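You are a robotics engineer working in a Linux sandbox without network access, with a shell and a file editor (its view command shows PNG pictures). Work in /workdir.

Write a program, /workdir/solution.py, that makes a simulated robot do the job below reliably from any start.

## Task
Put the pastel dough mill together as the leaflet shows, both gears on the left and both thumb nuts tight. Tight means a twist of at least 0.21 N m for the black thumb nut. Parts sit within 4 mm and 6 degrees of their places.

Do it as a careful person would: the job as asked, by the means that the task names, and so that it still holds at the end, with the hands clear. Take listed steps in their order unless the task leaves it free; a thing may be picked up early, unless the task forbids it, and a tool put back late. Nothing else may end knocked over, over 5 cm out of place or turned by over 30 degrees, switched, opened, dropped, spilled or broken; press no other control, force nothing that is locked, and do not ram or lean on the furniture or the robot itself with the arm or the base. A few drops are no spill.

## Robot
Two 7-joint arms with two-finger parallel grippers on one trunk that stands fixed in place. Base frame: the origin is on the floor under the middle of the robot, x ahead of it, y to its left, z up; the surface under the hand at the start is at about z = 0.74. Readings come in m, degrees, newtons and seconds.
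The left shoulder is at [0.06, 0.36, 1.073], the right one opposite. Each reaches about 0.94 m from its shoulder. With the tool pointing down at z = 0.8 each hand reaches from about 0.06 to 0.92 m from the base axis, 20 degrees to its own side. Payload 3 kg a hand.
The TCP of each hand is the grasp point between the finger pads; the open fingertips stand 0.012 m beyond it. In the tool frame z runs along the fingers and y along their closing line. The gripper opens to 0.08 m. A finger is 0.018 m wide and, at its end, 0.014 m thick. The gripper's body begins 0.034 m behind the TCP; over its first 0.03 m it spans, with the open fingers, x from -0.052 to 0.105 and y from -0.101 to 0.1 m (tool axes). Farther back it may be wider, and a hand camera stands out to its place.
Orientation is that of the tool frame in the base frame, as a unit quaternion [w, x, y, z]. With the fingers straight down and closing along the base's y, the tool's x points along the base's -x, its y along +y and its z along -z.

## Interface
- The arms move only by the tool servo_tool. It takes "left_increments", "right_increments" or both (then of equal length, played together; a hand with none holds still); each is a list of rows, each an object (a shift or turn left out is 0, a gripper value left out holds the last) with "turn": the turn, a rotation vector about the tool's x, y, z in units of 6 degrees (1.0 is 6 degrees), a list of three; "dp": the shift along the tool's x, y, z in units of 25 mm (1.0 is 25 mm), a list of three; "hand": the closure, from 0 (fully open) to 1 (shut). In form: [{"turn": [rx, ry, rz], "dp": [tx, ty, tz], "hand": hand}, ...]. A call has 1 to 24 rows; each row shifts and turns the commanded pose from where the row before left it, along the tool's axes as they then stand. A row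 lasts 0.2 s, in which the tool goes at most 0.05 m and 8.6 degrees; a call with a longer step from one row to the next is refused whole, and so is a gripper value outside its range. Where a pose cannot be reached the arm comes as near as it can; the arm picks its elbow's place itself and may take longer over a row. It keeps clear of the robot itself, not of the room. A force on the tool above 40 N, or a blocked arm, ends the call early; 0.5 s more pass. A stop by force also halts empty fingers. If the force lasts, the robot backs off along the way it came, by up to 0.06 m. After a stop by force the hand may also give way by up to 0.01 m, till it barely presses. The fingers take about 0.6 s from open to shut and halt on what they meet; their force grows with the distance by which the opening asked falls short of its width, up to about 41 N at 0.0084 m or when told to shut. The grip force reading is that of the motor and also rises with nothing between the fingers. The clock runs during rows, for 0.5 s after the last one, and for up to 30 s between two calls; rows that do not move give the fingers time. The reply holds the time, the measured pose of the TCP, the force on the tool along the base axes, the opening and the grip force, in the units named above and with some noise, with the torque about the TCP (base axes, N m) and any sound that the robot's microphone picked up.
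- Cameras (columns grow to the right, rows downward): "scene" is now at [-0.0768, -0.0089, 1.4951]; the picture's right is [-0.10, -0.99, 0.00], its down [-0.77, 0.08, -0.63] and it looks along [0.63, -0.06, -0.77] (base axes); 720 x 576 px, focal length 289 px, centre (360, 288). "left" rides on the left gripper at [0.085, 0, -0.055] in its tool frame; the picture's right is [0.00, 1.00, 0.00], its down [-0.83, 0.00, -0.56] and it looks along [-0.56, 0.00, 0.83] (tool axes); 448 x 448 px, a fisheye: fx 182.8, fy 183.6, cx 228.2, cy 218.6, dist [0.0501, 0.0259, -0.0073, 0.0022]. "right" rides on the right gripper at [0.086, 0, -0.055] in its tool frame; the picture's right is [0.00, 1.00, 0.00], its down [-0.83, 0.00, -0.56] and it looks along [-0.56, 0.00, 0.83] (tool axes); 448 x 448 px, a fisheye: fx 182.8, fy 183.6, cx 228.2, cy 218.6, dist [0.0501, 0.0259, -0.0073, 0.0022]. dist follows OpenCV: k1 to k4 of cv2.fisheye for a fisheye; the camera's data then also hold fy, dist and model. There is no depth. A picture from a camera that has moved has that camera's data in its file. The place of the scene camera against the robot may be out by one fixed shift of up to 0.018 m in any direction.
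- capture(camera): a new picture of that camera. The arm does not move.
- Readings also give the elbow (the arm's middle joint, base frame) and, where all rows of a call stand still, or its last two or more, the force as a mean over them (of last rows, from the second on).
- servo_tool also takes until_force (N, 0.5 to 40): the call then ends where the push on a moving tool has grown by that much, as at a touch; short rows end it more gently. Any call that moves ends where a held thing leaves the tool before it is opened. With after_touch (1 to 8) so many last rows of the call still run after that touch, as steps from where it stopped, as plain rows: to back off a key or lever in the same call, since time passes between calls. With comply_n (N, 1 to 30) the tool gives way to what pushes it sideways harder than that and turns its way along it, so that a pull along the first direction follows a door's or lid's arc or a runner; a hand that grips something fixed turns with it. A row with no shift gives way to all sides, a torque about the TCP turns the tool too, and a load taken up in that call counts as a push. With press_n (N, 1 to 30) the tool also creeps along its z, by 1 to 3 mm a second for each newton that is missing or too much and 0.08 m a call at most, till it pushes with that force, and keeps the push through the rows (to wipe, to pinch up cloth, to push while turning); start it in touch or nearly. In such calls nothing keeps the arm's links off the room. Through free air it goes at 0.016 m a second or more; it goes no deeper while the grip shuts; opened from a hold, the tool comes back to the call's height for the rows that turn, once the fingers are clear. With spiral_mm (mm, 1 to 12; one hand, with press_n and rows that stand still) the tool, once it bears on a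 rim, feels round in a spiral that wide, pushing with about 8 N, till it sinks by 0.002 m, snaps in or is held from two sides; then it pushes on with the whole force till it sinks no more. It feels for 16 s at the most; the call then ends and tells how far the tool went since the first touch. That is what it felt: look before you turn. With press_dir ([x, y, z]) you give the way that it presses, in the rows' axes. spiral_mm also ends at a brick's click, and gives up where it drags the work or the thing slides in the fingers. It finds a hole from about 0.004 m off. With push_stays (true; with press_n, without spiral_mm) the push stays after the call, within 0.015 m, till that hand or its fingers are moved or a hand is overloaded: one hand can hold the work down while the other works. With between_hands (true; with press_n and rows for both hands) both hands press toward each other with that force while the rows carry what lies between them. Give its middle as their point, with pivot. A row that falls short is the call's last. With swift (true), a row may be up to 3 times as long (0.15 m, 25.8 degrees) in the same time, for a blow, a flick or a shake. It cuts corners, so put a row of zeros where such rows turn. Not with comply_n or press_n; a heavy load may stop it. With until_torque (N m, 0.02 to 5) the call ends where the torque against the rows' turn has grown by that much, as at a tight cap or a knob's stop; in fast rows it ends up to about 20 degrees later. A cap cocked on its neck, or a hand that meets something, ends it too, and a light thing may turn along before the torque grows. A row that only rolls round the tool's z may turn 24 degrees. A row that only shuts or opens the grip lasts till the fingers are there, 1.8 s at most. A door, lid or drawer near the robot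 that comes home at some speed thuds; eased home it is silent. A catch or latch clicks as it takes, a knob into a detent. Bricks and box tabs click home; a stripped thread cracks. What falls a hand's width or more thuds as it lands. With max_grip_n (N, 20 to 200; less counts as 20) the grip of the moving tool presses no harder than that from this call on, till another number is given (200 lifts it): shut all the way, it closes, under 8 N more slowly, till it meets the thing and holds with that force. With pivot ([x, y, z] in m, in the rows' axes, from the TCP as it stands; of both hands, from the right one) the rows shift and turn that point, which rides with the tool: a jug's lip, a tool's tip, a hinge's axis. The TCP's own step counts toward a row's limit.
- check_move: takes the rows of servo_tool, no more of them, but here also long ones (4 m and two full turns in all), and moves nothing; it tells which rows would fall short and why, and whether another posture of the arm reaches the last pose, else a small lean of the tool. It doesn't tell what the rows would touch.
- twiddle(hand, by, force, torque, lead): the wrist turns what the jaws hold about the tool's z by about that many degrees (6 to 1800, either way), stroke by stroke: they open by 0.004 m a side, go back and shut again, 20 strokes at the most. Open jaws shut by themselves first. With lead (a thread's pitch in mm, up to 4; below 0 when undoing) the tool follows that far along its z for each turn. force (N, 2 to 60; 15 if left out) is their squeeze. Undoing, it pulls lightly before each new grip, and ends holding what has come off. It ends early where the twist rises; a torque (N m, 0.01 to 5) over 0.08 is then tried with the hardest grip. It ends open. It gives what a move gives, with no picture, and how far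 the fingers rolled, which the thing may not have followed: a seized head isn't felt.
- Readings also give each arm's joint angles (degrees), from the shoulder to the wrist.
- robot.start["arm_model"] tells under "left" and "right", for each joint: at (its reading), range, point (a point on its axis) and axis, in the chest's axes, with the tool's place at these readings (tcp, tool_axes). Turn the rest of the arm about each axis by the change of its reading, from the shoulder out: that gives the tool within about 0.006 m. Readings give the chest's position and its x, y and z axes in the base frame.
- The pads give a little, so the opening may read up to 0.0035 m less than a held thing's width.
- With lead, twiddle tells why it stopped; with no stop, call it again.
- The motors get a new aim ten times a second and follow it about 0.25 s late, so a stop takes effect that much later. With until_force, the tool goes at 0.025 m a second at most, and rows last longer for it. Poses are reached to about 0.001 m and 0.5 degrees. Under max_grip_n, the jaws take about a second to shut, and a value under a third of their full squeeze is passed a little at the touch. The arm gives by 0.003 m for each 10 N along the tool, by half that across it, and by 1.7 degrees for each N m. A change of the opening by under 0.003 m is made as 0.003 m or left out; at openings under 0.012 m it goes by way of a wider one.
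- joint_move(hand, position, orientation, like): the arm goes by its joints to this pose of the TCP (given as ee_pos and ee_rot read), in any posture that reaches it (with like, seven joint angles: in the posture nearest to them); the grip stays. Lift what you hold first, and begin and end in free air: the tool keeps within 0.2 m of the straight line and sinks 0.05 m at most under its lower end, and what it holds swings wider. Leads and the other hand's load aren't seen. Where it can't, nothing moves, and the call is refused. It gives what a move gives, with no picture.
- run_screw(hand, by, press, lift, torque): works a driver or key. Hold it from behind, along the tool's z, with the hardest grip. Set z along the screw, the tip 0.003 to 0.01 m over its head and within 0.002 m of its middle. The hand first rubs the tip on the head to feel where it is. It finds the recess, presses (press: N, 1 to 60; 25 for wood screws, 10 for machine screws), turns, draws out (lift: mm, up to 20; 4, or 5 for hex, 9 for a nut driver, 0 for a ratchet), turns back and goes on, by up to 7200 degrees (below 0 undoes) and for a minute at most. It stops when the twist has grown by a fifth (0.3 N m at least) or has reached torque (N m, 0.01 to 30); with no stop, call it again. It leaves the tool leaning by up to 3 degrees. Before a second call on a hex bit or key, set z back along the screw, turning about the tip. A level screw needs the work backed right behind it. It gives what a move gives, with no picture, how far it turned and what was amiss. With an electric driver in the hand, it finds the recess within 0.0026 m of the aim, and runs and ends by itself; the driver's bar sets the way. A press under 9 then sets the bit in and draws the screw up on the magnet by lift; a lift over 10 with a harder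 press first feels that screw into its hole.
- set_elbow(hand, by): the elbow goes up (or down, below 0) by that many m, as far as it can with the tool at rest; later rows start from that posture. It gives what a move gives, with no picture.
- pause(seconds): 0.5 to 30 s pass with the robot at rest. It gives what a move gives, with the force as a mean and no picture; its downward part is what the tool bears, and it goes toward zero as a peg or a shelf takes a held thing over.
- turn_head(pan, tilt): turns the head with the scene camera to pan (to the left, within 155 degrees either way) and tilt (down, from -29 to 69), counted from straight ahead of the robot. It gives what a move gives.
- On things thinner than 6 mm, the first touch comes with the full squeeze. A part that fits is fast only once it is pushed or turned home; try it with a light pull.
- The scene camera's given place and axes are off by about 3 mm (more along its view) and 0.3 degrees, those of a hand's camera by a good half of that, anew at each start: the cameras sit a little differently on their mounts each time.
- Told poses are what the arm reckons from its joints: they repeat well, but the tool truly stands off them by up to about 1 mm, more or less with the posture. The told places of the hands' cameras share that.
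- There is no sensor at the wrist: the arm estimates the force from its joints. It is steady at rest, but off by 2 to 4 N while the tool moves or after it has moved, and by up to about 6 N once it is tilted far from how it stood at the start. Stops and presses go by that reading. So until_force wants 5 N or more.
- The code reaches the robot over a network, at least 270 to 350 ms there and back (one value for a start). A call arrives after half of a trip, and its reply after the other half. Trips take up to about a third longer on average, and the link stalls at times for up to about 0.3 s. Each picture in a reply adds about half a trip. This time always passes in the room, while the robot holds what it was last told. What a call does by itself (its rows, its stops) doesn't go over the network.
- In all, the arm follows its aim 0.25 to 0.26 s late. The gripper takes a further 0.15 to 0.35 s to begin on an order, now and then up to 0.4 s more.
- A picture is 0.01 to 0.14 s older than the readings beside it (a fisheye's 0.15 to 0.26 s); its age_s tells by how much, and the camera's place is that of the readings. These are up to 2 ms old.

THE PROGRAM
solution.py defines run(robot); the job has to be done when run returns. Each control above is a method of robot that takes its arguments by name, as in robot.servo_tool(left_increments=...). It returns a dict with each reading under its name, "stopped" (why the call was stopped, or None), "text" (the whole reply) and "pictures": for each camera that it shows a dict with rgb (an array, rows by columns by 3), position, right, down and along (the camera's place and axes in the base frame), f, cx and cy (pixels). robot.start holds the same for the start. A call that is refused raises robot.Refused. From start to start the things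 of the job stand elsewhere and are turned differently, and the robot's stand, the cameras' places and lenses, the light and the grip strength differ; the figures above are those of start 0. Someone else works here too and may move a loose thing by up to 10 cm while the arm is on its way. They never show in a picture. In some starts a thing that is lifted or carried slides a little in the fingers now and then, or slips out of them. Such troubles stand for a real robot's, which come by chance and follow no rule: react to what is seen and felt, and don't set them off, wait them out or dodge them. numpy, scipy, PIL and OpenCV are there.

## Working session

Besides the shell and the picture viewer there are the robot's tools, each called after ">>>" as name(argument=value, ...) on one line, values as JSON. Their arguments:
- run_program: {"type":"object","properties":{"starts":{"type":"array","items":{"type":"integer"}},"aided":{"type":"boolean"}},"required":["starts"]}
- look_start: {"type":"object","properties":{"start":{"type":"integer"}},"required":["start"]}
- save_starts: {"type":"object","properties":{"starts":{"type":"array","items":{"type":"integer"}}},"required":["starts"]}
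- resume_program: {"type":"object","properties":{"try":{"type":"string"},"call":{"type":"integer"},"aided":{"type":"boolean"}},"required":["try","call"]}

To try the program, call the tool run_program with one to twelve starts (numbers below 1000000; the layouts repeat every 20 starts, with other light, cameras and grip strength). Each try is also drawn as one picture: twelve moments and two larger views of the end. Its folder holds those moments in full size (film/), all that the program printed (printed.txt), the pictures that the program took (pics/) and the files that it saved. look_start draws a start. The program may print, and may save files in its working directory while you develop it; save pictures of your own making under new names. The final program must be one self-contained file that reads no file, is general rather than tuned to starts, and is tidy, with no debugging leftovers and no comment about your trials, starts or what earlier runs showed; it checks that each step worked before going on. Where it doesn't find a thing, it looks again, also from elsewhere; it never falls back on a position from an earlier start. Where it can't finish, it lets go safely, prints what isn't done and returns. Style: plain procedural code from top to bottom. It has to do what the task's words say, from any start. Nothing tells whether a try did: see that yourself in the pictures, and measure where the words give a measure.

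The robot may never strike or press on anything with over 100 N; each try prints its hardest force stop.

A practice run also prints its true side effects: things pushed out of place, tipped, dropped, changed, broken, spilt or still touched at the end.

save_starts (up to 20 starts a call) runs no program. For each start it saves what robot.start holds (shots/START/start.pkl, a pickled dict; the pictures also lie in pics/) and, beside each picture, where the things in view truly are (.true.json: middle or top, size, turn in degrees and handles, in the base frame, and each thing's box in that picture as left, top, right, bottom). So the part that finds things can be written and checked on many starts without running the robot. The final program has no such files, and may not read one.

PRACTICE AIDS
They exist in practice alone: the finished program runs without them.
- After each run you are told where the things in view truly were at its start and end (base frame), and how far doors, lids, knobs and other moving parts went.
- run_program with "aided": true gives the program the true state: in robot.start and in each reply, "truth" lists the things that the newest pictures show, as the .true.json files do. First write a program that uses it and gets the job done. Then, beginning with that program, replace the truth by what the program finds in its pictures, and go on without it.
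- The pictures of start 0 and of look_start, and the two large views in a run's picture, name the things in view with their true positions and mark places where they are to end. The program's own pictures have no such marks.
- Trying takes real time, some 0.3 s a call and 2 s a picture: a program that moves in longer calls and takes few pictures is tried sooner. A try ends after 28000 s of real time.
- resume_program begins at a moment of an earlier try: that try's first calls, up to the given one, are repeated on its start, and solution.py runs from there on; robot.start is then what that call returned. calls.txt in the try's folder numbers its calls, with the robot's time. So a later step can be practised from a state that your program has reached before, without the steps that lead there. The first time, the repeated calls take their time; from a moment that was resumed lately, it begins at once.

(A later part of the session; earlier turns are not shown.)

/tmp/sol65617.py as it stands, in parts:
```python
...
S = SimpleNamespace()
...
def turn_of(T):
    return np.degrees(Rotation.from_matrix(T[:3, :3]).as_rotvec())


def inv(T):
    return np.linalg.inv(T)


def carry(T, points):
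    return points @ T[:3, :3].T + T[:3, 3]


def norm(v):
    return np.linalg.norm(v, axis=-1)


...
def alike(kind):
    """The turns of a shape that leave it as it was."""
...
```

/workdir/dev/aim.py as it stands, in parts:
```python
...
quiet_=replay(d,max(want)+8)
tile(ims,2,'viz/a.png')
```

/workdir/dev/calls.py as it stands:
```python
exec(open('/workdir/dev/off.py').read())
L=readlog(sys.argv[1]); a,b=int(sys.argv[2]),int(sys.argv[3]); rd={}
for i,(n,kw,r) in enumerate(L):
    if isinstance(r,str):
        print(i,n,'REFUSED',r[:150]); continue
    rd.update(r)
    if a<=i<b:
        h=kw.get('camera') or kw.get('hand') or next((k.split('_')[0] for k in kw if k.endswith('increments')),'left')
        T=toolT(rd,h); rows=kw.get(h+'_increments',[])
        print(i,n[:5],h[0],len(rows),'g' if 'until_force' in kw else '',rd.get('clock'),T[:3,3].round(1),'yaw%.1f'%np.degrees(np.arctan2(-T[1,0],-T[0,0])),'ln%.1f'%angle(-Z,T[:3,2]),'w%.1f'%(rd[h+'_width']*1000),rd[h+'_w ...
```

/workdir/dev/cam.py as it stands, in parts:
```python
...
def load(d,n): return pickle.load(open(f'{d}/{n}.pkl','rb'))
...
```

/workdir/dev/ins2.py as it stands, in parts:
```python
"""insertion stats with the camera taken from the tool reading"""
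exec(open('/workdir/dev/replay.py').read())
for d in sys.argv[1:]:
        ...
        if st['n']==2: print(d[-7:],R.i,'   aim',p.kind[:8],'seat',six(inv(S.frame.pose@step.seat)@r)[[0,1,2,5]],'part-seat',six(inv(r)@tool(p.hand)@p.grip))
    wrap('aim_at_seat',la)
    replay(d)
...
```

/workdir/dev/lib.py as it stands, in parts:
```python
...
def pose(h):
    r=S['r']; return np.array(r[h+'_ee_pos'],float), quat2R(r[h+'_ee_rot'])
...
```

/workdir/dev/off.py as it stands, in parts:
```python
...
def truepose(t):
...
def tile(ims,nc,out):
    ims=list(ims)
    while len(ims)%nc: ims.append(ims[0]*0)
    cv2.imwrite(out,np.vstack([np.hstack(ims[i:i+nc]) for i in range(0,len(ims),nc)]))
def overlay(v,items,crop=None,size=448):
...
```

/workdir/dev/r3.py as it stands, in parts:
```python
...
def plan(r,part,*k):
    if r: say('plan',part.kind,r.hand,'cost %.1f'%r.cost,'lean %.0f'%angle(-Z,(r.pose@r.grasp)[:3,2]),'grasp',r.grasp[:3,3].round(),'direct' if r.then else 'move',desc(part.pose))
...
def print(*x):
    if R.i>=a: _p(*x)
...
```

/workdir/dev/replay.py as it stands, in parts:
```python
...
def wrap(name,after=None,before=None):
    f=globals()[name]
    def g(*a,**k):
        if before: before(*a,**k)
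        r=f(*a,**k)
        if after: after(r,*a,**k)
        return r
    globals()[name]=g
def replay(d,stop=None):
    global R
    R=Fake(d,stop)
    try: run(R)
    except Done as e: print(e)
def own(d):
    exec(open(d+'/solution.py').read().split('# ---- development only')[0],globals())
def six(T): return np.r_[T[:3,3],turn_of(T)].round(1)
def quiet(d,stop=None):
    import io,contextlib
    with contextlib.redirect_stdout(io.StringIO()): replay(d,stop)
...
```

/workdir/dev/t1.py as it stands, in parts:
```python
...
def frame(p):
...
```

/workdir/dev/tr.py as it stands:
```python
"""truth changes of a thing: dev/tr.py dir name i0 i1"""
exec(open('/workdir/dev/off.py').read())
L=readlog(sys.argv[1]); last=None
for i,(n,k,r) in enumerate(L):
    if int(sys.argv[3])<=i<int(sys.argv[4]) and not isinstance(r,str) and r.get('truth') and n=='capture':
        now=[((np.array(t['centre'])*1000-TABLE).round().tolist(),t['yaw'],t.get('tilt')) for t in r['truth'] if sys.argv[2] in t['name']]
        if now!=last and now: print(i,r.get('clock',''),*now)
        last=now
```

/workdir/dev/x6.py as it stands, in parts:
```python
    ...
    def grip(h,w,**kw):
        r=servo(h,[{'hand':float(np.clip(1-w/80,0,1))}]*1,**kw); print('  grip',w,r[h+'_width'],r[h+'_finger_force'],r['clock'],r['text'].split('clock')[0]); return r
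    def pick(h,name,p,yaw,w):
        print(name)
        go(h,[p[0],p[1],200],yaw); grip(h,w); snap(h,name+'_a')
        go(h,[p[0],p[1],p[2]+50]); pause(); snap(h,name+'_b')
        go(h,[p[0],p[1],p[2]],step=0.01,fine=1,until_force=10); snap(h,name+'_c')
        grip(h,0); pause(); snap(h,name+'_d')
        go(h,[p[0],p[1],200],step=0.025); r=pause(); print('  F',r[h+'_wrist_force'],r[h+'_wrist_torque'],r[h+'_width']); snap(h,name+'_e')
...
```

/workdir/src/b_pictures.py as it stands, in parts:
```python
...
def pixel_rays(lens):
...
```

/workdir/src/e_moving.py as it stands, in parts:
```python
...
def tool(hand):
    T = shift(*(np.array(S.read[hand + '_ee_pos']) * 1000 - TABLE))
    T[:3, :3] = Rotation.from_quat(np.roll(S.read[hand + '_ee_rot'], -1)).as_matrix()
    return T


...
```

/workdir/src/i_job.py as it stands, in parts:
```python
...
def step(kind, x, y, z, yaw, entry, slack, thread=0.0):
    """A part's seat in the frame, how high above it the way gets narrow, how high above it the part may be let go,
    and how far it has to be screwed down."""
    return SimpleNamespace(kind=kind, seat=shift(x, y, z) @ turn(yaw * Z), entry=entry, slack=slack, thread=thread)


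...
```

>>> run_program(starts=[42,44,46,47,49,50,51,52,54,56,57,58], aided=true)

```text
start 42: the program ran to its end; ended at 1237 s after 442 calls; force stops 0; side effects: none; picture: runs/014_start42/film.png
truly, at the start (base frame, m): flour pan middle [0.514, 0.334, 0.751], turned 178.0 degrees; bottom bearing middle [0.379, 0.086, 0.751], turned -148.0 degrees; bottom bearing middle [0.516, 0.177, 0.751], turned 80.0 degrees; hand wheel roller middle [0.679, -0.29, 0.773], turned 173.0 degrees; spacer block middle [0.611, 0.125, 0.761], turned 120.0 degrees; spacer block middle [0.331, 0.302, 0.761], turned -86.0 degrees; plain roller middle [0.516, -0.236, 0.78], turned -111.0 degrees; top bearing middle [0.501, 0.251, 0.761], turned 100.0 degrees; top bearing middle [0.313, 0.239, 0.761], turned -15.0 degrees; top plate middle [0.382, -0.119, 0.758], turned -85.0 degrees; black thumb nut middle [0.395, -0.254, 0.752], turned 141.0 degrees; black thumb nut middle [0.307, -0.26, 0.752], turned 155.0 degrees; roller rest middle [0.551, -0.256, 0.761], turned -111.0 degrees; leaflet middle [0.83, 0.277, 0.873], turned -84.0 degrees; wooden rest middle [0.382, -0.119, 0.747], turned -85.0 degrees
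truly, at the end (base frame, m): flour pan middle [0.509, -0.001, 0.759], turned 91.0 degrees; hand wheel roller middle [0.508, -0.018, 0.802], turned -90.0 degrees; spacer block middle [0.508, 0.075, 0.823], turned -90.0 degrees; spacer block middle [0.508, -0.075, 0.823], turned -90.0 degrees; plain roller middle [0.508, 0.007, 0.844], turned -90.0 degrees; top bearing middle [0.508, 0.075, 0.865], turned -90.0 degrees; top bearing middle [0.508, -0.075, 0.865], turned -89.0 degrees; top plate middle [0.508, 0.0, 0.872], turned -90.0 degrees; black thumb nut middle [0.486, 0.075, 0.888], turned 97.0 degrees; black thumb nut middle [0.53, -0.075, 0.888], turned 94.0 degrees
737 s: the hand touched something on its way to the thumb nut
The mill is together.
real 1215 cpu 54

start 44: the program ran to its end; ended at 1071 s after 385 calls; force stops 0; side effects: none; picture: runs/014_start44/film.png
truly, at the start (base frame, m): flour pan middle [0.511, 0.312, 0.751], turned -130.0 degrees; bottom bearing middle [0.629, 0.053, 0.751], turned -97.0 degrees; bottom bearing middle [0.408, 0.21, 0.751], turned -28.0 degrees; hand wheel roller middle [0.677, -0.085, 0.769], turned 25.0 degrees; spacer block middle [0.285, -0.051, 0.761], turned 20.0 degrees; spacer block middle [0.627, 0.407, 0.761], turned -89.0 degrees; plain roller middle [0.431, -0.277, 0.78], turned -88.0 degrees; top bearing middle [0.344, 0.215, 0.761], turned 79.0 degrees; top bearing middle [0.337, 0.281, 0.761], turned 119.0 degrees; top plate middle [0.374, 0.045, 0.758], turned -108.0 degrees; black thumb nut middle [0.398, -0.144, 0.752], turned -172.0 degrees; black thumb nut middle [0.308, -0.134, 0.752], turned -136.0 degrees; leaflet middle [0.815, 0.24, 0.873], turned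 -97.0 degrees; roller rest middle [0.471, -0.282, 0.761], turned -88.0 degrees; wooden rest middle [0.374, 0.045, 0.747], turned -108.0 degrees
truly, at the end (base frame, m): flour pan middle [0.508, -0.001, 0.759], turned 90.0 degrees; hand wheel roller middle [0.509, -0.017, 0.802], turned -90.0 degrees; spacer block middle [0.508, 0.075, 0.823], turned -90.0 degrees; spacer block middle [0.508, -0.075, 0.823], turned 90.0 degrees; plain roller middle [0.508, 0.006, 0.844], turned -90.0 degrees; top bearing middle [0.508, 0.075, 0.865], turned -90.0 degrees; top bearing middle [0.508, -0.075, 0.865], turned 90.0 degrees; top plate middle [0.508, 0.0, 0.872], turned -90.0 degrees; black thumb nut middle [0.486, 0.075, 0.888], turned 14.0 degrees; black thumb nut middle [0.53, -0.075, 0.888], turned 67.0 degrees
The mill is together.
real 1104 cpu 41

start 46: the program ran to its end; ended at 1058 s after 382 calls; force stops 0; side effects: none; picture: runs/014_start46/film.png
truly, at the start (base frame, m): flour pan middle [0.524, 0.367, 0.751], turned 61.0 degrees; bottom bearing middle [0.787, 0.058, 0.751], turned -36.0 degrees; bottom bearing middle [0.519, 0.27, 0.751], turned 133.0 degrees; hand wheel roller middle [0.682, -0.239, 0.78], turned -55.0 degrees; spacer block middle [0.605, 0.212, 0.761], turned 173.0 degrees; spacer block middle [0.448, 0.02, 0.761], turned -112.0 degrees; plain roller middle [0.602, -0.265, 0.78], turned -55.0 degrees; top bearing middle [0.649, 0.378, 0.761], turned -170.0 degrees; top bearing middle [0.636, 0.281, 0.761], turned -68.0 degrees; top plate middle [0.525, 0.05, 0.758], turned -90.0 degrees; black thumb nut middle [0.487, -0.193, 0.752], turned -178.0 degrees; black thumb nut middle [0.471, -0.299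, 0.752], turned -115.0 degrees; roller rest middle [0.639, -0.248, 0.761], turned -55.0 degrees; wooden rest middle [0.525, 0.05, 0.747], turned -90.0 degrees
truly, at the end (base frame, m): flour pan middle [0.657, 0.051, 0.759], turned -90.0 degrees; hand wheel roller middle [0.658, 0.034, 0.802], turned -90.0 degrees; spacer block middle [0.658, 0.125, 0.823], turned 90.0 degrees; spacer block middle [0.658, -0.025, 0.823], turned 90.0 degrees; plain roller middle [0.658, 0.057, 0.844], turned -90.0 degrees; top bearing middle [0.658, -0.025, 0.865], turned 89.0 degrees; top bearing middle [0.658, 0.125, 0.865], turned -90.0 degrees; top plate middle [0.658, 0.05, 0.872], turned -90.0 degrees; black thumb nut middle [0.636, 0.125, 0.888], turned 52.0 degrees; black thumb nut middle [0.68, -0.025, 0.888], turned 136.0 degrees
The mill is together.
real 1032 cpu 42

start 47: the program ran to its end; ended at 1162 s after 437 calls; force stops 0; side effects: none; picture: runs/014_start47/film.png
truly, at the start (base frame, m): flour pan middle [0.574, 0.37, 0.751], turned 100.0 degrees; bottom bearing middle [0.557, 0.214, 0.751], turned 99.0 degrees; bottom bearing middle [0.511, 0.265, 0.751], turned -175.0 degrees; hand wheel roller middle [0.646, -0.269, 0.78], turned -106.0 degrees; spacer block middle [0.485, 0.367, 0.761], turned 150.0 degrees; spacer block middle [0.626, 0.211, 0.761], turned -103.0 degrees; plain roller middle [0.576, -0.225, 0.78], turned -106.0 degrees; top bearing middle [0.365, 0.237, 0.761], turned 103.0 degrees; top bearing middle [0.422, 0.219, 0.761], turned -140.0 degrees; top plate middle [0.424, 0.086, 0.758], turned -85.0 degrees; black thumb nut middle [0.47, -0.094, 0.752], turned 169.0 degrees; black thumb nut middle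 [0.432, -0.211, 0.752], turned -148.0 degrees; roller rest middle [0.613, -0.242, 0.761], turned -106.0 degrees; leaflet middle [0.809, 0.326, 0.873], turned -90.0 degrees; wooden rest middle [0.424, 0.086, 0.747], turned -85.0 degrees
truly, at the end (base frame, m): flour pan middle [0.558, 0.053, 0.762], turned 90.0 degrees; bottom bearing middle [0.558, 0.125, 0.791], turned -90.0 degrees; hand wheel roller middle [0.558, 0.032, 0.802], turned -90.0 degrees; spacer block middle [0.558, -0.025, 0.823], turned 90.0 degrees; spacer block middle [0.558, 0.125, 0.823], turned 90.0 degrees; plain roller middle [0.558, 0.057, 0.844], turned -90.0 degrees; top bearing middle [0.558, -0.025, 0.865], turned -90.0 degrees; top bearing middle [0.558, 0.125, 0.865], turned -90.0 degrees; top plate middle [0.558, 0.05, 0.872], turned -90.0 degrees; black thumb nut middle [0.536, 0.125, 0.888], turned -60.0 degrees; black thumb nut middle [0.58, -0.025, 0.888], turned 53.0 degrees
414 s: the spacer block slipped out of the fingers
The mill is together.
real 1184 cpu 58

start 49: the program ran to its end; ended at 1129 s after 426 calls; force stops 0; side effects: none; picture: runs/014_start49/film.png
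truly, at the start (base frame, m): flour pan middle [0.396, 0.261, 0.751], turned -107.0 degrees; bottom bearing middle [0.603, 0.264, 0.751], turned 80.0 degrees; bottom bearing middle [0.524, 0.321, 0.751], turned -104.0 degrees; hand wheel roller middle [0.776, -0.096, 0.769], turned -124.0 degrees; spacer block middle [0.341, 0.112, 0.761], turned 110.0 degrees; spacer block middle [0.62, 0.153, 0.761], turned 93.0 degrees; plain roller middle [0.509, -0.3, 0.78], turned -96.0 degrees; top bearing middle [0.498, 0.269, 0.761], turned 173.0 degrees; top bearing middle [0.557, 0.46, 0.761], turned -102.0 degrees; top plate middle [0.424, 0.038, 0.758], turned -101.0 degrees; black thumb nut middle [0.457, -0.161, 0.752], turned -79.0 degrees; black thumb nut middle [0.402, -0.17, 0.752], turned -12.0 degrees; roller rest middle [0.548, -0.31, 0.761], turned -96.0 degrees; leaflet middle [0.849, 0.285, 0.873], turned -83.0 degrees; wooden rest middle [0.424, 0.038, 0.747], turned -101.0 degrees
truly, at the end (base frame, m): flour pan middle [0.558, -0.001, 0.759], turned -90.0 degrees; hand wheel roller middle [0.558, -0.018, 0.802], turned -90.0 degrees; spacer block middle [0.558, -0.075, 0.823], turned 90.0 degrees; spacer block middle [0.558, 0.075, 0.823], turned -90.0 degrees; plain roller middle [0.559, 0.006, 0.844], turned -90.0 degrees; top bearing middle [0.558, 0.075, 0.865], turned -90.0 degrees; top bearing middle [0.558, -0.075, 0.865], turned -91.0 degrees; top plate middle [0.558, -0.001, 0.872], turned -90.0 degrees; black thumb nut middle [0.536, 0.075, 0.888], turned 100.0 degrees; black thumb nut middle [0.58, -0.075, 0.888], turned -59.0 degrees
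336 s: the fingers did not get the spacer block as planned
378 s: the spacer block slipped out of the fingers
The mill is together.
real 1130 cpu 45

start 50: the program ran to its end; ended at 1159 s after 417 calls; force stops 0; side effects: none; picture: runs/014_start50/film.png
truly, at the start (base frame, m): flour pan middle [0.5, 0.148, 0.751], turned 112.0 degrees; bottom bearing middle [0.28, 0.181, 0.751], turned -126.0 degrees; bottom bearing middle [0.391, 0.24, 0.751], turned -124.0 degrees; hand wheel roller middle [0.619, -0.145, 0.769], turned 77.0 degrees; spacer block middle [0.598, 0.098, 0.761], turned -1.0 degrees; spacer block middle [0.353, 0.392, 0.761], turned 162.0 degrees; plain roller middle [0.398, -0.309, 0.78], turned -90.0 degrees; top bearing middle [0.387, 0.185, 0.761], turned -177.0 degrees; top bearing middle [0.341, 0.05, 0.761], turned 120.0 degrees; top plate middle [0.322, -0.084, 0.758], turned -78.0 degrees; black thumb nut middle [0.266, -0.261, 0.752], turned -26.0 degrees; black thumb nut middle [0.364, -0.438, 0.752], turned 84.0 degrees; leaflet middle [0.751, 0.267, 0.873], turned -84.0 degrees; roller rest middle [0.438, -0.315, 0.761], turned -90.0 degrees
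truly, at the end (base frame, m): flour pan middle [0.458, -0.05, 0.759], turned 90.0 degrees; hand wheel roller middle [0.458, -0.067, 0.802], turned -90.0 degrees; spacer block middle [0.458, -0.125, 0.823], turned -90.0 degrees; spacer block middle [0.458, 0.025, 0.823], turned -90.0 degrees; plain roller middle [0.459, -0.044, 0.844], turned -90.0 degrees; top bearing middle [0.458, -0.125, 0.865], turned 90.0 degrees; top bearing middle [0.458, 0.025, 0.865], turned 91.0 degrees; top plate middle [0.458, -0.05, 0.872], turned -90.0 degrees; black thumb nut middle [0.436, 0.025, 0.888], turned 168.0 degrees; black thumb nut middle [0.48, -0.125, 0.888], turned -118.0 degrees
The mill is together.
real 1181 cpu 53

start 51: the program ran to its end; ended at 1322 s after 477 calls; force stops 0; side effects: none; picture: runs/014_start51/film.png
truly, at the start (base frame, m): flour pan middle [0.656, 0.33, 0.751], turned -144.0 degrees; bottom bearing middle [0.454, 0.088, 0.751], turned -116.0 degrees; bottom bearing middle [0.61, 0.184, 0.751], turned 80.0 degrees; hand wheel roller middle [0.778, -0.106, 0.769], turned -173.0 degrees; spacer block middle [0.711, 0.231, 0.761], turned 167.0 degrees; spacer block middle [0.456, 0.276, 0.761], turned -81.0 degrees; plain roller middle [0.577, -0.29, 0.78], turned -97.0 degrees; top bearing middle [0.481, 0.354, 0.761], turned -59.0 degrees; top bearing middle [0.528, 0.176, 0.761], turned 155.0 degrees; top plate middle [0.482, -0.071, 0.758], turned -92.0 degrees; black thumb nut middle [0.463, -0.23, 0.752], turned 90.0 degrees; black thumb nut middle [0.471, -0.381, 0.752], turned 27.0 degrees; roller rest middle [0.616, -0.301, 0.761], turned -97.0 degrees; wooden rest middle [0.482, -0.071, 0.747],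 turned -92.0 degrees
truly, at the end (base frame, m): flour pan middle [0.608, -0.001, 0.759], turned 90.0 degrees; bottom bearing middle [0.608, 0.075, 0.791], turned 91.0 degrees; hand wheel roller middle [0.608, -0.017, 0.802], turned -90.0 degrees; spacer block middle [0.609, 0.075, 0.823], turned 90.0 degrees; spacer block middle [0.608, -0.075, 0.823], turned -90.0 degrees; plain roller middle [0.609, 0.006, 0.844], turned -90.0 degrees; top bearing middle [0.608, -0.075, 0.865], turned -90.0 degrees; top bearing middle [0.608, 0.074, 0.865], turned -90.0 degrees; top plate middle [0.609, 0.0, 0.872], turned -90.0 degrees; black thumb nut middle [0.586, 0.075, 0.888], turned -87.0 degrees; black thumb nut middle [0.63, -0.075, 0.888], turned 30.0 degrees
166 s: the bottom bearing slipped out of the fingers
298 s: the bottom bearing slipped out of the fingers
The mill is together.
real 1331 cpu 60

start 52: the program ran to its end; ended at 1088 s after 380 calls; force stops 0; side effects: none; picture: runs/014_start52/film.png
truly, at the start (base frame, m): flour pan middle [0.46, 0.236, 0.751], turned 28.0 degrees; bottom bearing middle [0.484, 0.141, 0.751], turned -35.0 degrees; bottom bearing middle [0.338, 0.105, 0.751], turned -53.0 degrees; hand wheel roller middle [0.677, -0.348, 0.769], turned 66.0 degrees; spacer block middle [0.252, 0.102, 0.761], turned -43.0 degrees; spacer block middle [0.327, 0.245, 0.761], turned 24.0 degrees; plain roller middle [0.389, -0.315, 0.78], turned -91.0 degrees; top bearing middle [0.582, 0.122, 0.761], turned 91.0 degrees; top bearing middle [0.3, 0.312, 0.761], turned -81.0 degrees; top plate middle [0.287, -0.075, 0.758], turned -108.0 degrees; black thumb nut middle [0.272, -0.323, 0.752], turned 102.0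 degrees; black thumb nut middle [0.317, -0.236, 0.752], turned 13.0 degrees; roller rest middle [0.429, -0.322, 0.761], turned -91.0 degrees; leaflet middle [0.766, 0.14, 0.873], turned -86.0 degrees; wooden rest middle [0.287, -0.075, 0.747], turned -108.0 degrees
truly, at the end (base frame, m): flour pan middle [0.457, -0.051, 0.759], turned -90.0 degrees; bottom bearing middle [0.458, 0.025, 0.791], turned 90.0 degrees; hand wheel roller middle [0.458, -0.067, 0.802], turned -90.0 degrees; spacer block middle [0.458, 0.025, 0.823], turned -90.0 degrees; spacer block middle [0.458, -0.125, 0.823], turned -90.0 degrees; plain roller middle [0.459, -0.044, 0.844], turned -90.0 degrees; top bearing middle [0.458, 0.025, 0.865], turned 90.0 degrees; top bearing middle [0.458, -0.125, 0.865], turned -89.0 degrees; top plate middle [0.458, -0.05, 0.872], turned -90.0 degrees; black thumb nut middle [0.48, -0.125, 0.888], turned 7.0 degrees; black thumb nut middle [0.436, 0.025, 0.888], turned -21.0 degrees; roller rest middle [0.429, -0.322, 0.761], turned -91.0 degrees
The mill is together.
real 1094 cpu 40

start 54: the program ran to its end; ended at 1466 s after 585 calls; force stops 0; side effects: none; picture: runs/014_start54/film.png
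truly, at the start (base frame, m): flour pan middle [0.61, -0.112, 0.751], turned -175.0 degrees; bottom bearing middle [0.391, 0.323, 0.751], turned -105.0 degrees; bottom bearing middle [0.403, 0.215, 0.751], turned -77.0 degrees; hand wheel roller middle [0.597, -0.298, 0.769], turned -106.0 degrees; spacer block middle [0.485, 0.251, 0.761], turned 8.0 degrees; spacer block middle [0.382, 0.104, 0.761], turned -87.0 degrees; plain roller middle [0.388, -0.278, 0.78], turned -78.0 degrees; top bearing middle [0.457, 0.3, 0.761], turned 75.0 degrees; top bearing middle [0.563, 0.317, 0.761], turned 136.0 degrees; top plate middle [0.301, -0.029, 0.758], turned -76.0 degrees; black thumb nut middle [0.296, -0.268, 0.752], turned -163.0 degrees; black thumb nut middle [0.266, -0.344, 0.752], turned -151.0 degrees; roller rest middle [0.429, -0.276, 0.761], turned -78.0 degrees; wooden rest middle [0.301, -0.029, 0.747], turned -76.0 degrees
truly, at the end (base frame, m): flour pan middle [0.458, -0.05, 0.759], turned -90.0 degrees; hand wheel roller middle [0.459, -0.067, 0.802], turned -90.0 degrees; spacer block middle [0.458, -0.125, 0.823], turned -90.0 degrees; spacer block middle [0.458, 0.025, 0.823], turned 90.0 degrees; plain roller middle [0.458, -0.043, 0.844], turned -90.0 degrees; top bearing middle [0.458, 0.025, 0.865], turned -90.0 degrees; top bearing middle [0.458, -0.125, 0.865], turned -90.0 degrees; top plate middle [0.458, -0.05, 0.872], turned -90.0 degrees; black thumb nut middle [0.436, 0.025, 0.888], turned 81.0 degrees; black thumb nut middle [0.48, -0.125, 0.888], turned 33.0 degrees
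114 s: the hand touched something on its way to the flour pan
255 s: the bottom bearing slipped out of the fingers
472 s: the left arm was held up on its way
478 s: the spacer block slipped out of the fingers
608 s: the spacer block has turned in the fingers
840 s: the top bearing slipped out of the fingers
The mill is together.
real 1440 cpu 72

start 56: the program ran to its end; ended at 1251 s after 498 calls; force stops 0; side effects: none; picture: runs/014_start56/film.png
truly, at the start (base frame, m): flour pan middle [0.577, 0.296, 0.751], turned 121.0 degrees; bottom bearing middle [0.386, 0.367, 0.751], turned -107.0 degrees; bottom bearing middle [0.449, 0.443, 0.751], turned 163.0 degrees; hand wheel roller middle [0.561, 0.051, 0.769], turned 94.0 degrees; spacer block middle [0.313, 0.28, 0.761], turned -45.0 degrees; spacer block middle [0.374, 0.285, 0.761], turned -133.0 degrees; plain roller middle [0.42, -0.243, 0.78], turned -91.0 degrees; top bearing middle [0.318, 0.23, 0.761], turned -75.0 degrees; top bearing middle [0.334, 0.436, 0.761], turned 73.0 degrees; top plate middle [0.307, 0.036, 0.758], turned -109.0 degrees; black thumb nut middle [0.264, -0.154, 0.752], turned 116.0 degrees; black thumb nut middle [0.304, -0.224, 0.752], turned 50.0 degrees; roller rest middle [0.46, -0.25, 0.761], turned -91.0 degrees; leaflet middle [0.756, 0.342, 0.873], turned -91.0 degrees
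truly, at the end (base frame, m): flour pan middle [0.458, 0.05, 0.759], turned 90.0 degrees; hand wheel roller middle [0.458, 0.032, 0.802], turned -90.0 degrees; spacer block middle [0.458, -0.025, 0.823], turned 90.0 degrees; plain roller middle [0.458, 0.057, 0.844], turned -90.0 degrees; top bearing middle [0.458, 0.125, 0.865], turned 89.0 degrees; top bearing middle [0.458, -0.025, 0.865], turned -89.0 degrees; top plate middle [0.458, 0.051, 0.872], turned -90.0 degrees; black thumb nut middle [0.436, 0.125, 0.888], turned 24.0 degrees; black thumb nut middle [0.48, -0.025, 0.888], turned -150.0 degrees
152 s: the fingers did not get the bottom bearing as planned
180 s: not everything lies where it was seen
680 s: the top bearing touched something above its seat
701 s: not everything lies where it was seen
The mill is together.
real 1242 cpu 60

start 57: the program ran to its end; ended at 1073 s after 399 calls; force stops 0; side effects: none; picture: runs/014_start57/film.png
truly, at the start (base frame, m): flour pan middle [0.75, 0.292, 0.751], turned -98.0 degrees; bottom bearing middle [0.609, 0.272, 0.751], turned 45.0 degrees; bottom bearing middle [0.426, 0.401, 0.751], turned -132.0 degrees; hand wheel roller middle [0.845, -0.111, 0.769], turned -44.0 degrees; spacer block middle [0.495, 0.327, 0.761], turned 85.0 degrees; spacer block middle [0.6, 0.456, 0.761], turned -77.0 degrees; plain roller middle [0.538, -0.13, 0.78], turned -90.0 degrees; top bearing middle [0.439, 0.25, 0.761], turned 110.0 degrees; top bearing middle [0.56, 0.33, 0.761], turned -30.0 degrees; top plate middle [0.454, 0.1, 0.758], turned -93.0 degrees; black thumb nut middle [0.456, -0.09, 0.752], turned -114.0 degrees; black thumb nut middle [0.456, -0.265, 0.752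], turned -69.0 degrees; roller rest middle [0.578, -0.136, 0.761], turned -90.0 degrees; wooden rest middle [0.454, 0.1, 0.747], turned -93.0 degrees
truly, at the end (base frame, m): flour pan middle [0.608, 0.1, 0.759], turned 90.0 degrees; hand wheel roller middle [0.608, 0.082, 0.802], turned -90.0 degrees; spacer block middle [0.608, 0.175, 0.823], turned 90.0 degrees; spacer block middle [0.608, 0.024, 0.823], turned -90.0 degrees; plain roller middle [0.608, 0.108, 0.844], turned -90.0 degrees; top bearing middle [0.608, 0.025, 0.865], turned -91.0 degrees; top bearing middle [0.608, 0.175, 0.865], turned -91.0 degrees; top plate middle [0.608, 0.1, 0.872], turned -90.0 degrees; black thumb nut middle [0.586, 0.175, 0.888], turned 86.0 degrees; black thumb nut middle [0.63, 0.025, 0.888], turned -172.0 degrees
The mill is together.
real 1103 cpu 61

start 58: the program ran to its end; ended at 1070 s after 404 calls; force stops 0; side effects: none; picture: runs/014_start58/film.png
truly, at the start (base frame, m): flour pan middle [0.582, 0.177, 0.751], turned -120.0 degrees; bottom bearing middle [0.603, -0.11, 0.751], turned 123.0 degrees; bottom bearing middle [0.565, 0.002, 0.751], turned -71.0 degrees; hand wheel roller middle [0.676, -0.247, 0.769], turned -9.0 degrees; spacer block middle [0.474, 0.26, 0.761], turned 88.0 degrees; spacer block middle [0.345, 0.106, 0.761], turned 132.0 degrees; plain roller middle [0.401, -0.261, 0.78], turned -87.0 degrees; top bearing middle [0.342, 0.253, 0.761], turned 175.0 degrees; top bearing middle [0.409, 0.265, 0.761], turned -9.0 degrees; top plate middle [0.286, -0.035, 0.758], turned -110.0 degrees; black thumb nut middle [0.323, -0.254, 0.752], turned 86.0 degrees; black thumb nut middle [0.318, -0.381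, 0.752], turned -91.0 degrees; roller rest middle [0.441, -0.265, 0.761], turned -87.0 degrees; leaflet middle [0.761, 0.239, 0.873], turned -93.0 degrees
truly, at the end (base frame, m): flour pan middle [0.458, -0.051, 0.759], turned 90.0 degrees; hand wheel roller middle [0.458, -0.068, 0.802], turned -90.0 degrees; spacer block middle [0.458, -0.125, 0.823], turned 90.0 degrees; spacer block middle [0.458, 0.025, 0.823], turned -90.0 degrees; plain roller middle [0.458, -0.044, 0.844], turned -90.0 degrees; top bearing middle [0.458, -0.125, 0.865], turned 90.0 degrees; top bearing middle [0.458, 0.025, 0.865], turned -90.0 degrees; top plate middle [0.458, -0.05, 0.872], turned -90.0 degrees; black thumb nut middle [0.436, 0.025, 0.888], turned 34.0 degrees; black thumb nut middle [0.48, -0.125, 0.888], turned -41.0 degrees
The mill is together.
real 1105 cpu 44
```

```bash
cd /workdir && python3 dev/tr.py runs/014_start47 pan 0 500; python3 dev/calls.py runs/014_start47 30 62; cat runs/014_start47/printed.txt
```

```text
3  ([574.0, 370.0, 11.0], 100.0, 0)
44  ([559.0, 51.0, 171.0], 90.0, 0)
48  ([557.0, 52.0, 33.0], 90.0, 0)
53  ([558.0, 52.0, 30.0], 90.0, 2)
59  ([558.0, 53.0, 22.0], 90.0, 3)
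30 captu l 0  72.7 [567.7  29.3 209.3] yaw59.7 ln0.3 w80.1 [-0.1, 1.0, -0.7]  
31 check l 8  72.7 [567.7  29.3 209.3] yaw59.7 ln0.3 w80.1 [-0.1, 1.0, -0.7]  every row is in reach
32 servo l 23  95.5 [580.5 315.9  97.8] yaw-80.7 ln0.3 w80.1 [1.7, -0.5, 0.3]  
33 captu l 0  95.5 [580.5 315.9  97.8] yaw-80.7 ln0.3 w80.1 [1.7, -0.5, 0.3]  
34 servo l 1  97.4 [580.5 315.9  97.8] yaw-80.7 ln0.3 w72.0 [1.7, -0.5, 0.3]  
35 servo l 6  99.5 [570.6 383.7 100.3] yaw-80.7 ln0.2 w72.0 [0.8, -2.1, -0.2]  
36 captu l 0  99.5 [570.6 383.7 100.3] yaw-80.7 ln0.2 w72.0 [0.8, -2.1, -0.2]  
37 servo l 7 g 103.2 [571.8 382.6  69.5] yaw-79.6 ln0.2 w72.0 [1.5, 0.6, 0.5]  
38 servo l 8 g 105.6 [571.3 382.8  31.5] yaw-79.7 ln0.3 w72.0 [1.0, 0.4, 0.9]  
39 servo l 2 g 106.8 [571.4 382.3  24.1] yaw-79.7 ln0.3 w72.0 [0.8, 0.5, 0.6]  
40 servo l 3 g 108.2 [572.  382.5  19. ] yaw-79.7 ln0.3 w72.0 [1.3, 0.5, 0.2]  
41 servo l 1  110.4 [571.8 382.3  19.9] yaw-79.7 ln0.3 w55.7 [1.0, 1.7, 2.0]  
42 captu l 0  110.4 [571.8 382.3  19.9] yaw-79.7 ln0.3 w55.7 [1.0, 1.7, 2.0]  
43 servo l 23  116.4 [558.4  63.4 179.3] yaw-89.7 ln0.3 w55.7 [2.0, 0.8, -0.5]  
44 captu l 0  116.4 [558.4  63.4 179.3] yaw-89.7 ln0.3 w55.7 [2.0, 0.8, -0.5]  
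45 servo l 1 g 118.0 [558.4  63.5 179. ] yaw-90.2 ln0.4 w55.7 [2.1, -0.8, -0.7]  
46 servo l 24 g 123.6 [557.1  63.9  61.8] yaw-90.2 ln0.6 w55.7 [0.2, 0.0, 0.7]  
47 servo l 4 g 125.2 [557.1  64.6  42. ] yaw-90.2 ln0.6 w55.7 [0.6, 0.2, -2.0]  
48 captu l 0  125.2 [557.1  64.6  42. ] yaw-90.2 ln0.6 w55.7 [0.6, 0.2, -2.0]  
49 servo l 2 g 127.1 [558.2  63.4  36.2] yaw-89.7 ln0.6 w55.7 [0.3, -0.8, -1.0]  
50 servo l 2 g 128.3 [558.   63.8  32.9] yaw-90.2 ln0.1 w55.7 [1.4, 1.1, -0.2]  
51 servo l 9 g 130.7 [558.   63.1  30.6] yaw-90.2 ln0.3 w55.7 [2.3, 0.1, 1.0] ft hand): the force on the tool changed by as much as w 
52 servo l 2  131.9 [557.9  64.1  39.6] yaw-90.1 ln0.1 w55.7 [1.0, 0.5, -2.6]  
53 captu l 0  131.9 [557.9  64.1  39.6] yaw-90.1 ln0.1 w55.7 [1.0, 0.5, -2.6]  
54 servo l 1 g 133.5 [557.9  62.6  38.1] yaw-89.7 ln0.6 w55.7 [-0.7, -0.7, 0.2]  
55 servo l 2 g 134.8 [558.   64.2  35.1] yaw-90.2 ln0.7 w55.7 [0.0, 1.4, -0.5]  
56 servo l 10 g 137.8 [558.2  63.7  30.4] yaw-90.2 ln0.1 w55.7 [0.7, 0.4, 0.8] eft hand): the force on the tool changed by as much as  
57 servo l 1  139.5 [558.2  64.6  30.5] yaw-90.0 ln0.1 w63.6 [1.5, 0.4, 0.6]  
58 servo l 13  142.9 [558.3  64.7 170.1] yaw-139.9 ln0.2 w63.6 [1.1, 1.0, 0.6]  
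59 captu l 0  142.9 [558.3  64.7 170.1] yaw-139.9 ln0.2 w63.6 [1.1, 1.0, 0.6]  
60 servo l 17  147.7 [558.3  64.2 170. ] yaw-40.0 ln0.3 w63.6 [2.2, -0.8, -0.1]  
61 captu l 0  147.7 [558.3  64.2 170. ] yaw-40.0 ln0.3 w63.6 [2.2, -0.8, -0.1]  
414 s: the spacer block slipped out of the fingers
The mill is together.
real 1184 cpu 58
```

View /workdir/runs/014_start47/film.png

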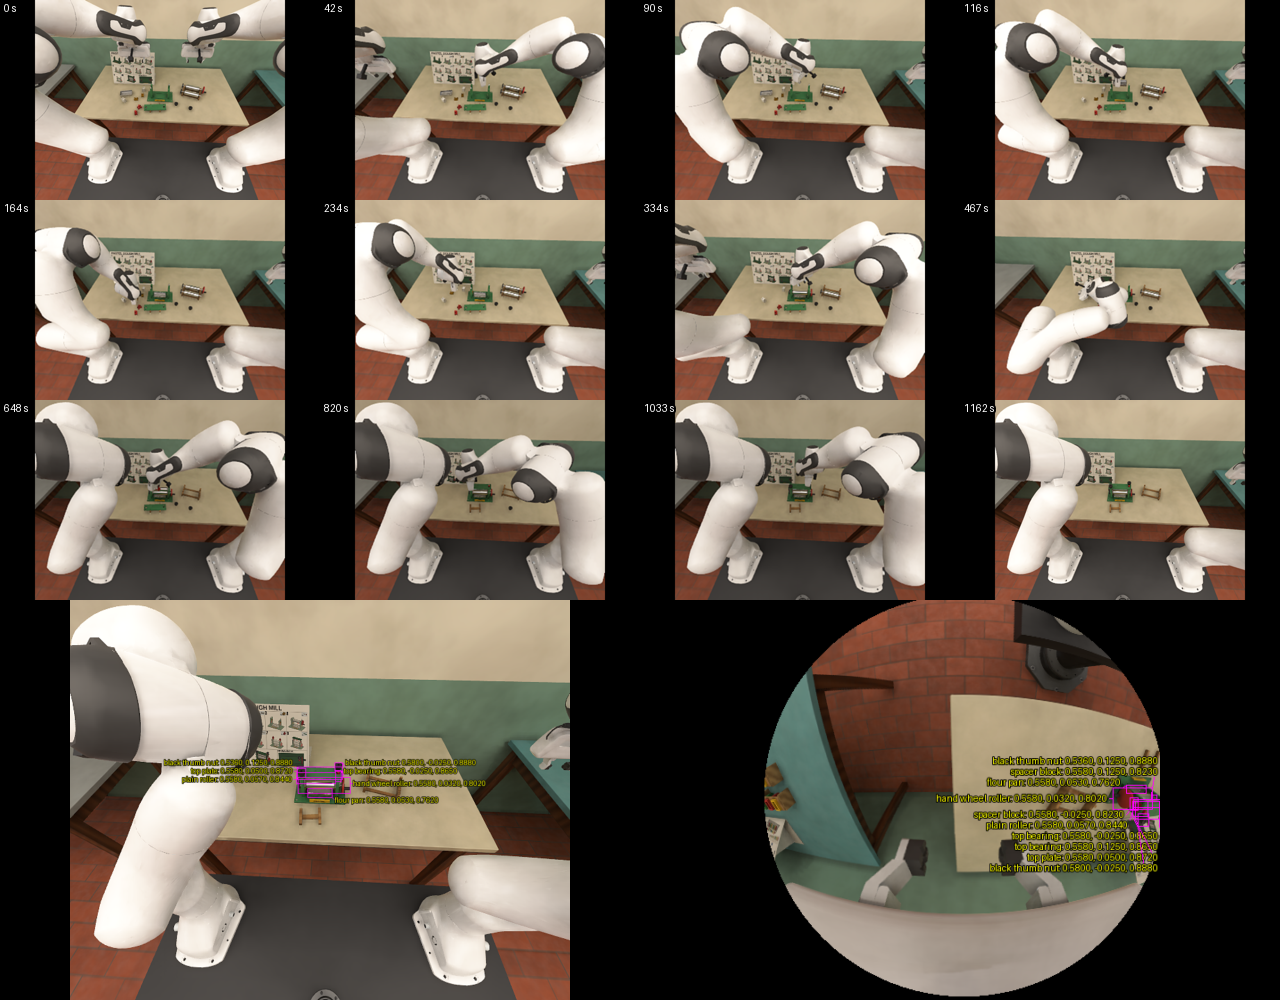

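```bash
cd /workdir && cat > /tmp/pan.py <<'EOF'
exec(open('/workdir/dev/replay.py').read())
d=sys.argv[1]; own(d); ims=[]; want=[int(x) for x in sys.argv[2:]]
def lk(v,hand):
    if R.i in want:
        c=carry(S.frame.pose,np.array([0,0,12.])) if S.frame.pose is not None else None
        im=overlay(v,[],crop=(c,85),size=560); cv2.putText(im,str(R.i),(2,14),0,0.5,(0,255,255),1); ims.append(im)
wrap('look',lk)
def pu(r,part,plan): print('grip',six(part.grip@plan.grasp),six(plan.grasp))
wrap('pick_up',pu)
def la(r,step,views): print(R.i,'seat',six(inv(S.frame.pose@step.seat)@r),'part',six(inv(r)@tool(S.held.hand)@S.held.grip))
wrap('aim_at_seat',la)
replay(d,max(want)+3); tile(ims,3,'viz/a.png')
EOF
python3 /tmp/pan.py runs/014_start47 27 30 48 53 59 61
```

```text
grip [-0.1 -0.1 -0.3 -0.3 -0.   0. ] [-14.   0.  20.   0. 180.   0.]
44 seat [-0.  -0.2  0.3  0.   0.   0. ] part [  0.5   0.7 151.2   0.1   0.2   0.3]
48 seat [ 0.2 -0.1  0.1 -0.  -0.1 -0. ] part [-0.8 -1.  15.  -0.3  0.  -0.2]
53 seat [ 0.3 -0.2  0.1 -0.  -0.1 -0. ] part [-0.4 -0.1 10.7  0.3  0.2 -0.1]
end
```

View /workdir/viz/a.png

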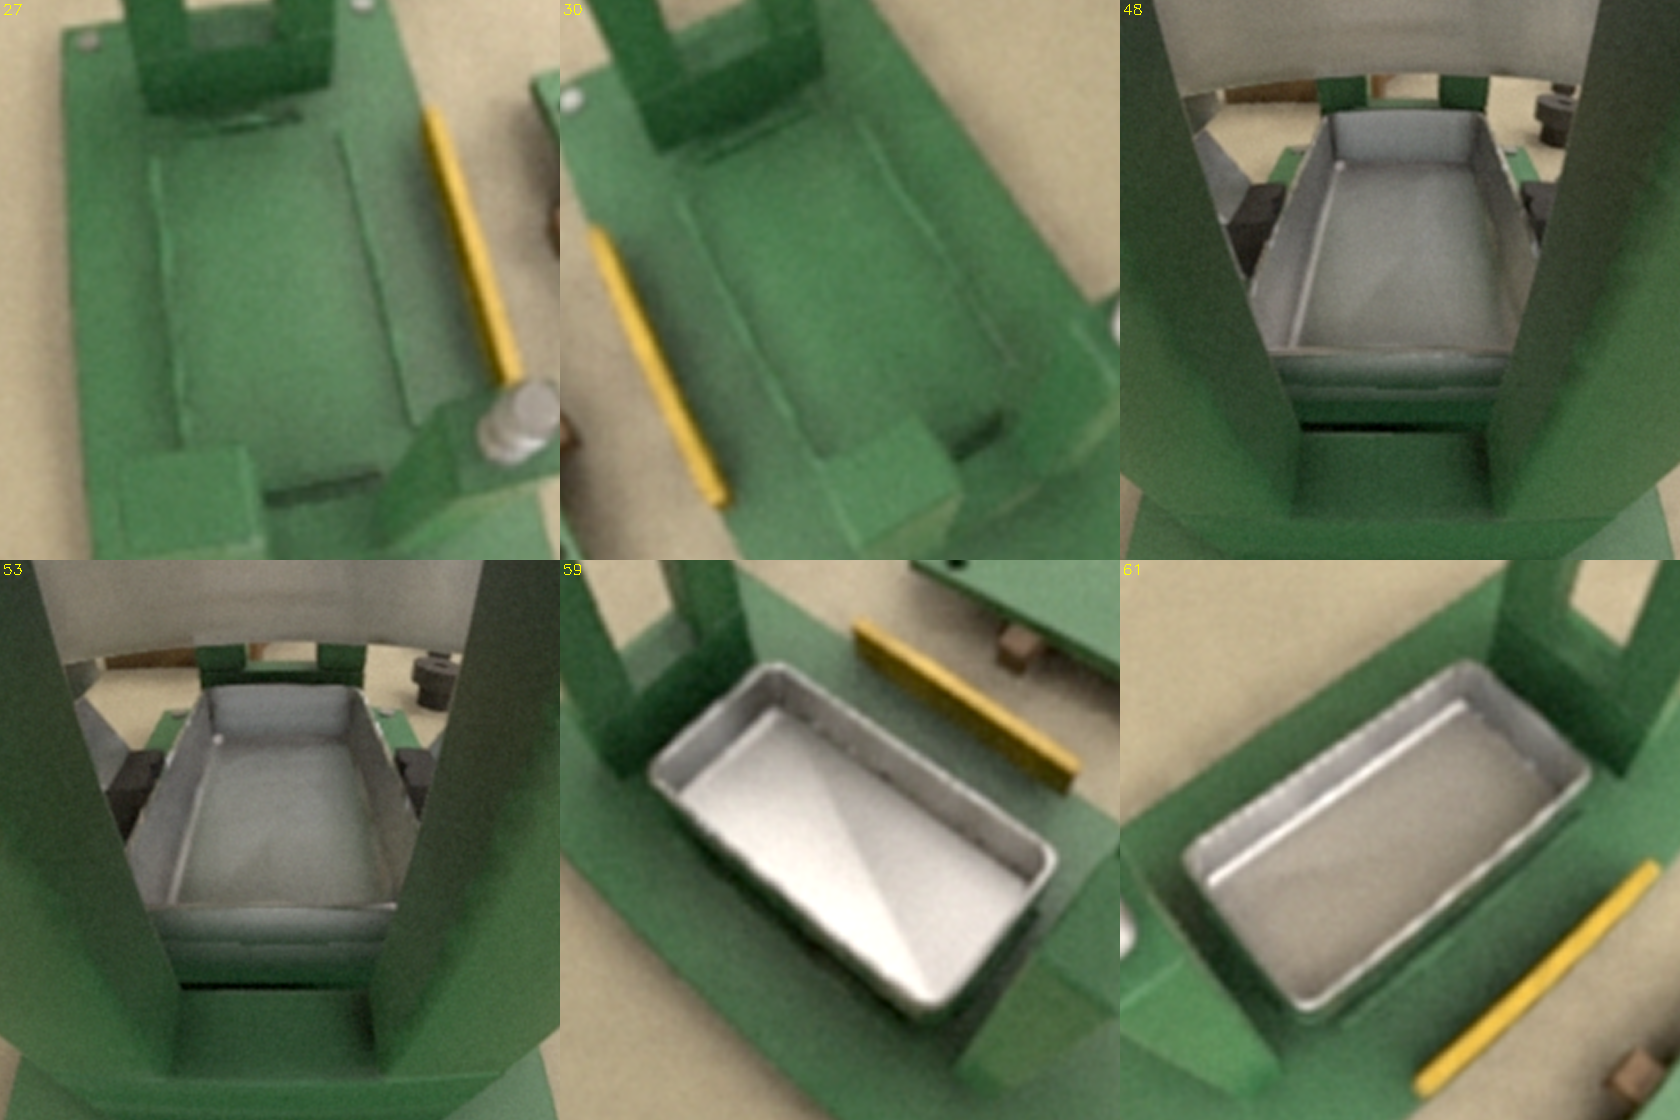

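```bash
cd /workdir && cat > dev/pick.py <<'EOF'
"""collects the views of every pick_up with the truth: dev/pick.py out dirs"""
exec(open('/workdir/dev/replay.py').read())
out=[]
for d in sys.argv[2:]:
    own(d); got=[]
    def lk(v,hand): v['truth']=R.L[R.i][2].get('truth'); v['call']=R.i; got.append(v)
    wrap('look',lk)
    def b(part,plan): got.clear(); b.pose=plan.pose.copy()
    def pu(r,part,plan):
        k=part.kind
        tr=[truepose(t)[1] for v in got[:2] for t in v['truth'] or [] if truepose(t)[0]==k and (t.get('tilt',0)==0 or 'wheel' in k)]
        if not tr: return
        T=min([A@B for A in tr for B in alike(k)],key=lambda T:norm(T[:3,3]-part.pose[:3,3])+norm(turn_of(inv(T)@part.pose))/5)
        held=got[2]['tool']@part.grip
        print(d[-7:],R.i,part.hand[0],k[:9],'fit-true',six(inv(T)@part.pose),'held-true',six(inv(T)@held),'cam',(inv(T)@got[2]['tool'])[:2,0].round(),flush=True)
        if k=='flour pan': out.append(dict(d=d,views=[{a:v[a] for a in('hand','lens','tool','rgb','free','colours','call')} for v in got],T=T,fit=part.pose,held=held,mount=dict(S.mount),first=b.pose))
    wrap('pick_up',pu,b)
    quiet(d) if 0 else replay(d)
pickle.dump(out,open(sys.argv[1],'wb'))
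EOF
(python3 dev/pick.py /tmp/p1.pkl runs/014_start4* > /tmp/i1.txt 2>&1 &) ; python3 dev/pick.py /tmp/p2.pkl runs/014_start5* > /tmp/i2.txt 2>&1; cat /tmp/i1.txt /tmp/i2.txt | grep -E 'flour p|diverg'; python3 - <<'EOF'
import re,numpy as np,collections
D=collections.defaultdict(list)
for l in open('/tmp/i1.txt').read().split('\n')+open('/tmp/i2.txt').read().split('\n'):
    m=re.match(r'start\d+ \d+ . (.*) fit-true \[(.*?)\] held-true \[(.*?)\]',l)
    if m: D[m[1]].append(np.array((m[2]+' '+m[3]).split(),float))
np.set_printoptions(precision=1,suppress=True,linewidth=200)
for k,v in D.items():
    v=np.array(v); v=v[np.abs(v[:,:3]).max(1)<8]; print(k,len(v),'rms',np.sqrt((v**2).mean(0)),'max',np.abs(v).max(0)[[0,1,2,6,7,8]])
EOF
```

```text
start42 41 l flour pan fit-true [ 0.   0.3 -0.4 -0.   0.   0.1] held-true [ 0.   0.5 -0.2 -0.   0.   0.3] cam [-1. -0.]
start44 41 l flour pan fit-true [ 0.9  0.3  0.1 -0.   0.  -0.2] held-true [ 0.9  0.1  0.4 -0.   0.  -0.1] cam [-1.  0.]
start46 42 l flour pan fit-true [ 1.1  0.4 -0.3 -0.   0.  -0.1] held-true [ 1.1  0.5 -0.2 -0.   0.  -0.2] cam [-1.  0.]
start47 42 l flour pan fit-true [ 1.6 -0.2 -0.4 -0.  -0.   0.3] held-true [ 1.6 -0.1  0.2 -0.  -0.   0.3] cam [-1. -0.]
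start49 43 r flour pan fit-true [-0.6 -0.3 -0.7  0.  -0.   0.2] held-true [-0.6 -0.6 -0.5  0.   0.   0.3] cam [ 1. -0.]
start50 41 l flour pan fit-true [ 0.6  0.5 -0.7  0.  -0.  -0.7] held-true [ 0.6  1.1 -0.4  0.  -0.  -0.4] cam [-1.  0.]
start51 41 l flour pan fit-true [ 0.9  0.2 -0.  -0.  -0.  -0.2] held-true [ 0.9 -0.4  0.6 -0.  -0.  -0.1] cam [-1.  0.]
start52 41 l flour pan fit-true [ 0.1  0.7 -0.3 -0.   0.  -0.5] held-true [ 0.1  1.2  0.4 -0.   0.  -0.9] cam [-1.  0.]
114 s: the hand touched something on its way to the flour pan
start54 61 r flour pan fit-true [ 0.1 -0.1 -0.6  0.  -0.   0.1] held-true [ 0.1 -0.3  0.1  0.  -0.   0.1] cam [ 1. -0.]
start56 42 l flour pan fit-true [ 0.5  0.6 -0.1  0.  -0.   1.1] held-true [ 0.5  0.5  0.2  0.  -0.   0.6] cam [-1. -0.]
start57 42 l flour pan fit-true [-0.1  0.3 -0.5  0.  -0.   0.2] held-true [ 0.5  0.6  0.1  0.  -0.   0.4] cam [-0.  1.]
start57 59 l flour pan fit-true [ 0.   0.2 -0.1 -0.  -0.1  0.1] held-true [ 0.   0.4  0.5 -0.  -0.1  0.2] cam [-1. -0.]
start58 41 l flour pan fit-true [ 0.8 -0.1 -0.2 -0.   0.   0.3] held-true [ 0.8 -0.   0.1 -0.   0.   0.3] cam [-1. -0.]
flour pan 13 rms [0.7 0.4 0.4 0.  0.  0.4 0.7 0.6 0.3 0.  0.  0.4] max [1.6 0.7 0.7 1.6 1.2 0.6]
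bottom be 32 rms [0.5 0.5 0.4 0.  0.1 0.4 0.5 0.7 0.7 0.1 0.1 0.4] max [1.4 1.1 0.8 1.4 1.8 1.2]
hand whee 14 rms [1.  0.3 1.3 8.1 5.3 0.3 1.  0.7 1.5 8.1 5.3 0.4] max [2.2 0.7 3.2 2.3 1.  4.1]
spacer bl 27 rms [0.6 0.5 0.5 0.  0.  0.5 0.6 0.7 0.7 0.  0.  0.6] max [1.2 1.3 1.1 1.3 1.7 1.4]
plain rol 12 rms [0.8 0.5 0.8 3.9 0.7 0.3 0.8 0.7 0.6 3.9 0.7 0.3] max [1.6 1.  1.4 1.6 1.4 1.2]
top beari 27 rms [0.6 0.6 0.9 0.1 0.1 9.5 0.6 0.8 0.6 0.1 0.1 9.6] max [1.5 2.5 3.5 1.5 2.4 2.5]
top plate 13 rms [0.5 0.6 1.5 0.  1.5 0.3 0.6 1.  1.8 0.  1.5 0.3] max [1.1 1.2 5.3 1.1 1.8 5.7]
thumb nut 25 rms [0.5 0.5 0.7 0.  0.  4.1 0.5 0.6 1.  0.  0.  4.1] max [0.9 1.  1.3 0.9 1.2 1.7]
```

```bash
cd /workdir && cat > /tmp/pan2.py <<'EOF'
exec(open('/workdir/dev/off.py').read())
D=pickle.load(open('/tmp/p1.pkl','rb'))+pickle.load(open('/tmp/p2.pkl','rb')); ims=[]
for e in [D[3],D[0]]:
    S.mount=e['mount']
    for v in e['views']:
        v['rays']=pixel_rays(v['lens'])
        ims.append(overlay(v,[('flour pan',e['fit'])],crop=(carry(e['T'],np.array([-15,0,11.])),75 if v is not e['views'][2] else 62),size=640))
tile(ims,3,'viz/a.png')
EOF
python3 /tmp/pan2.py
```

```text
(no output)
```

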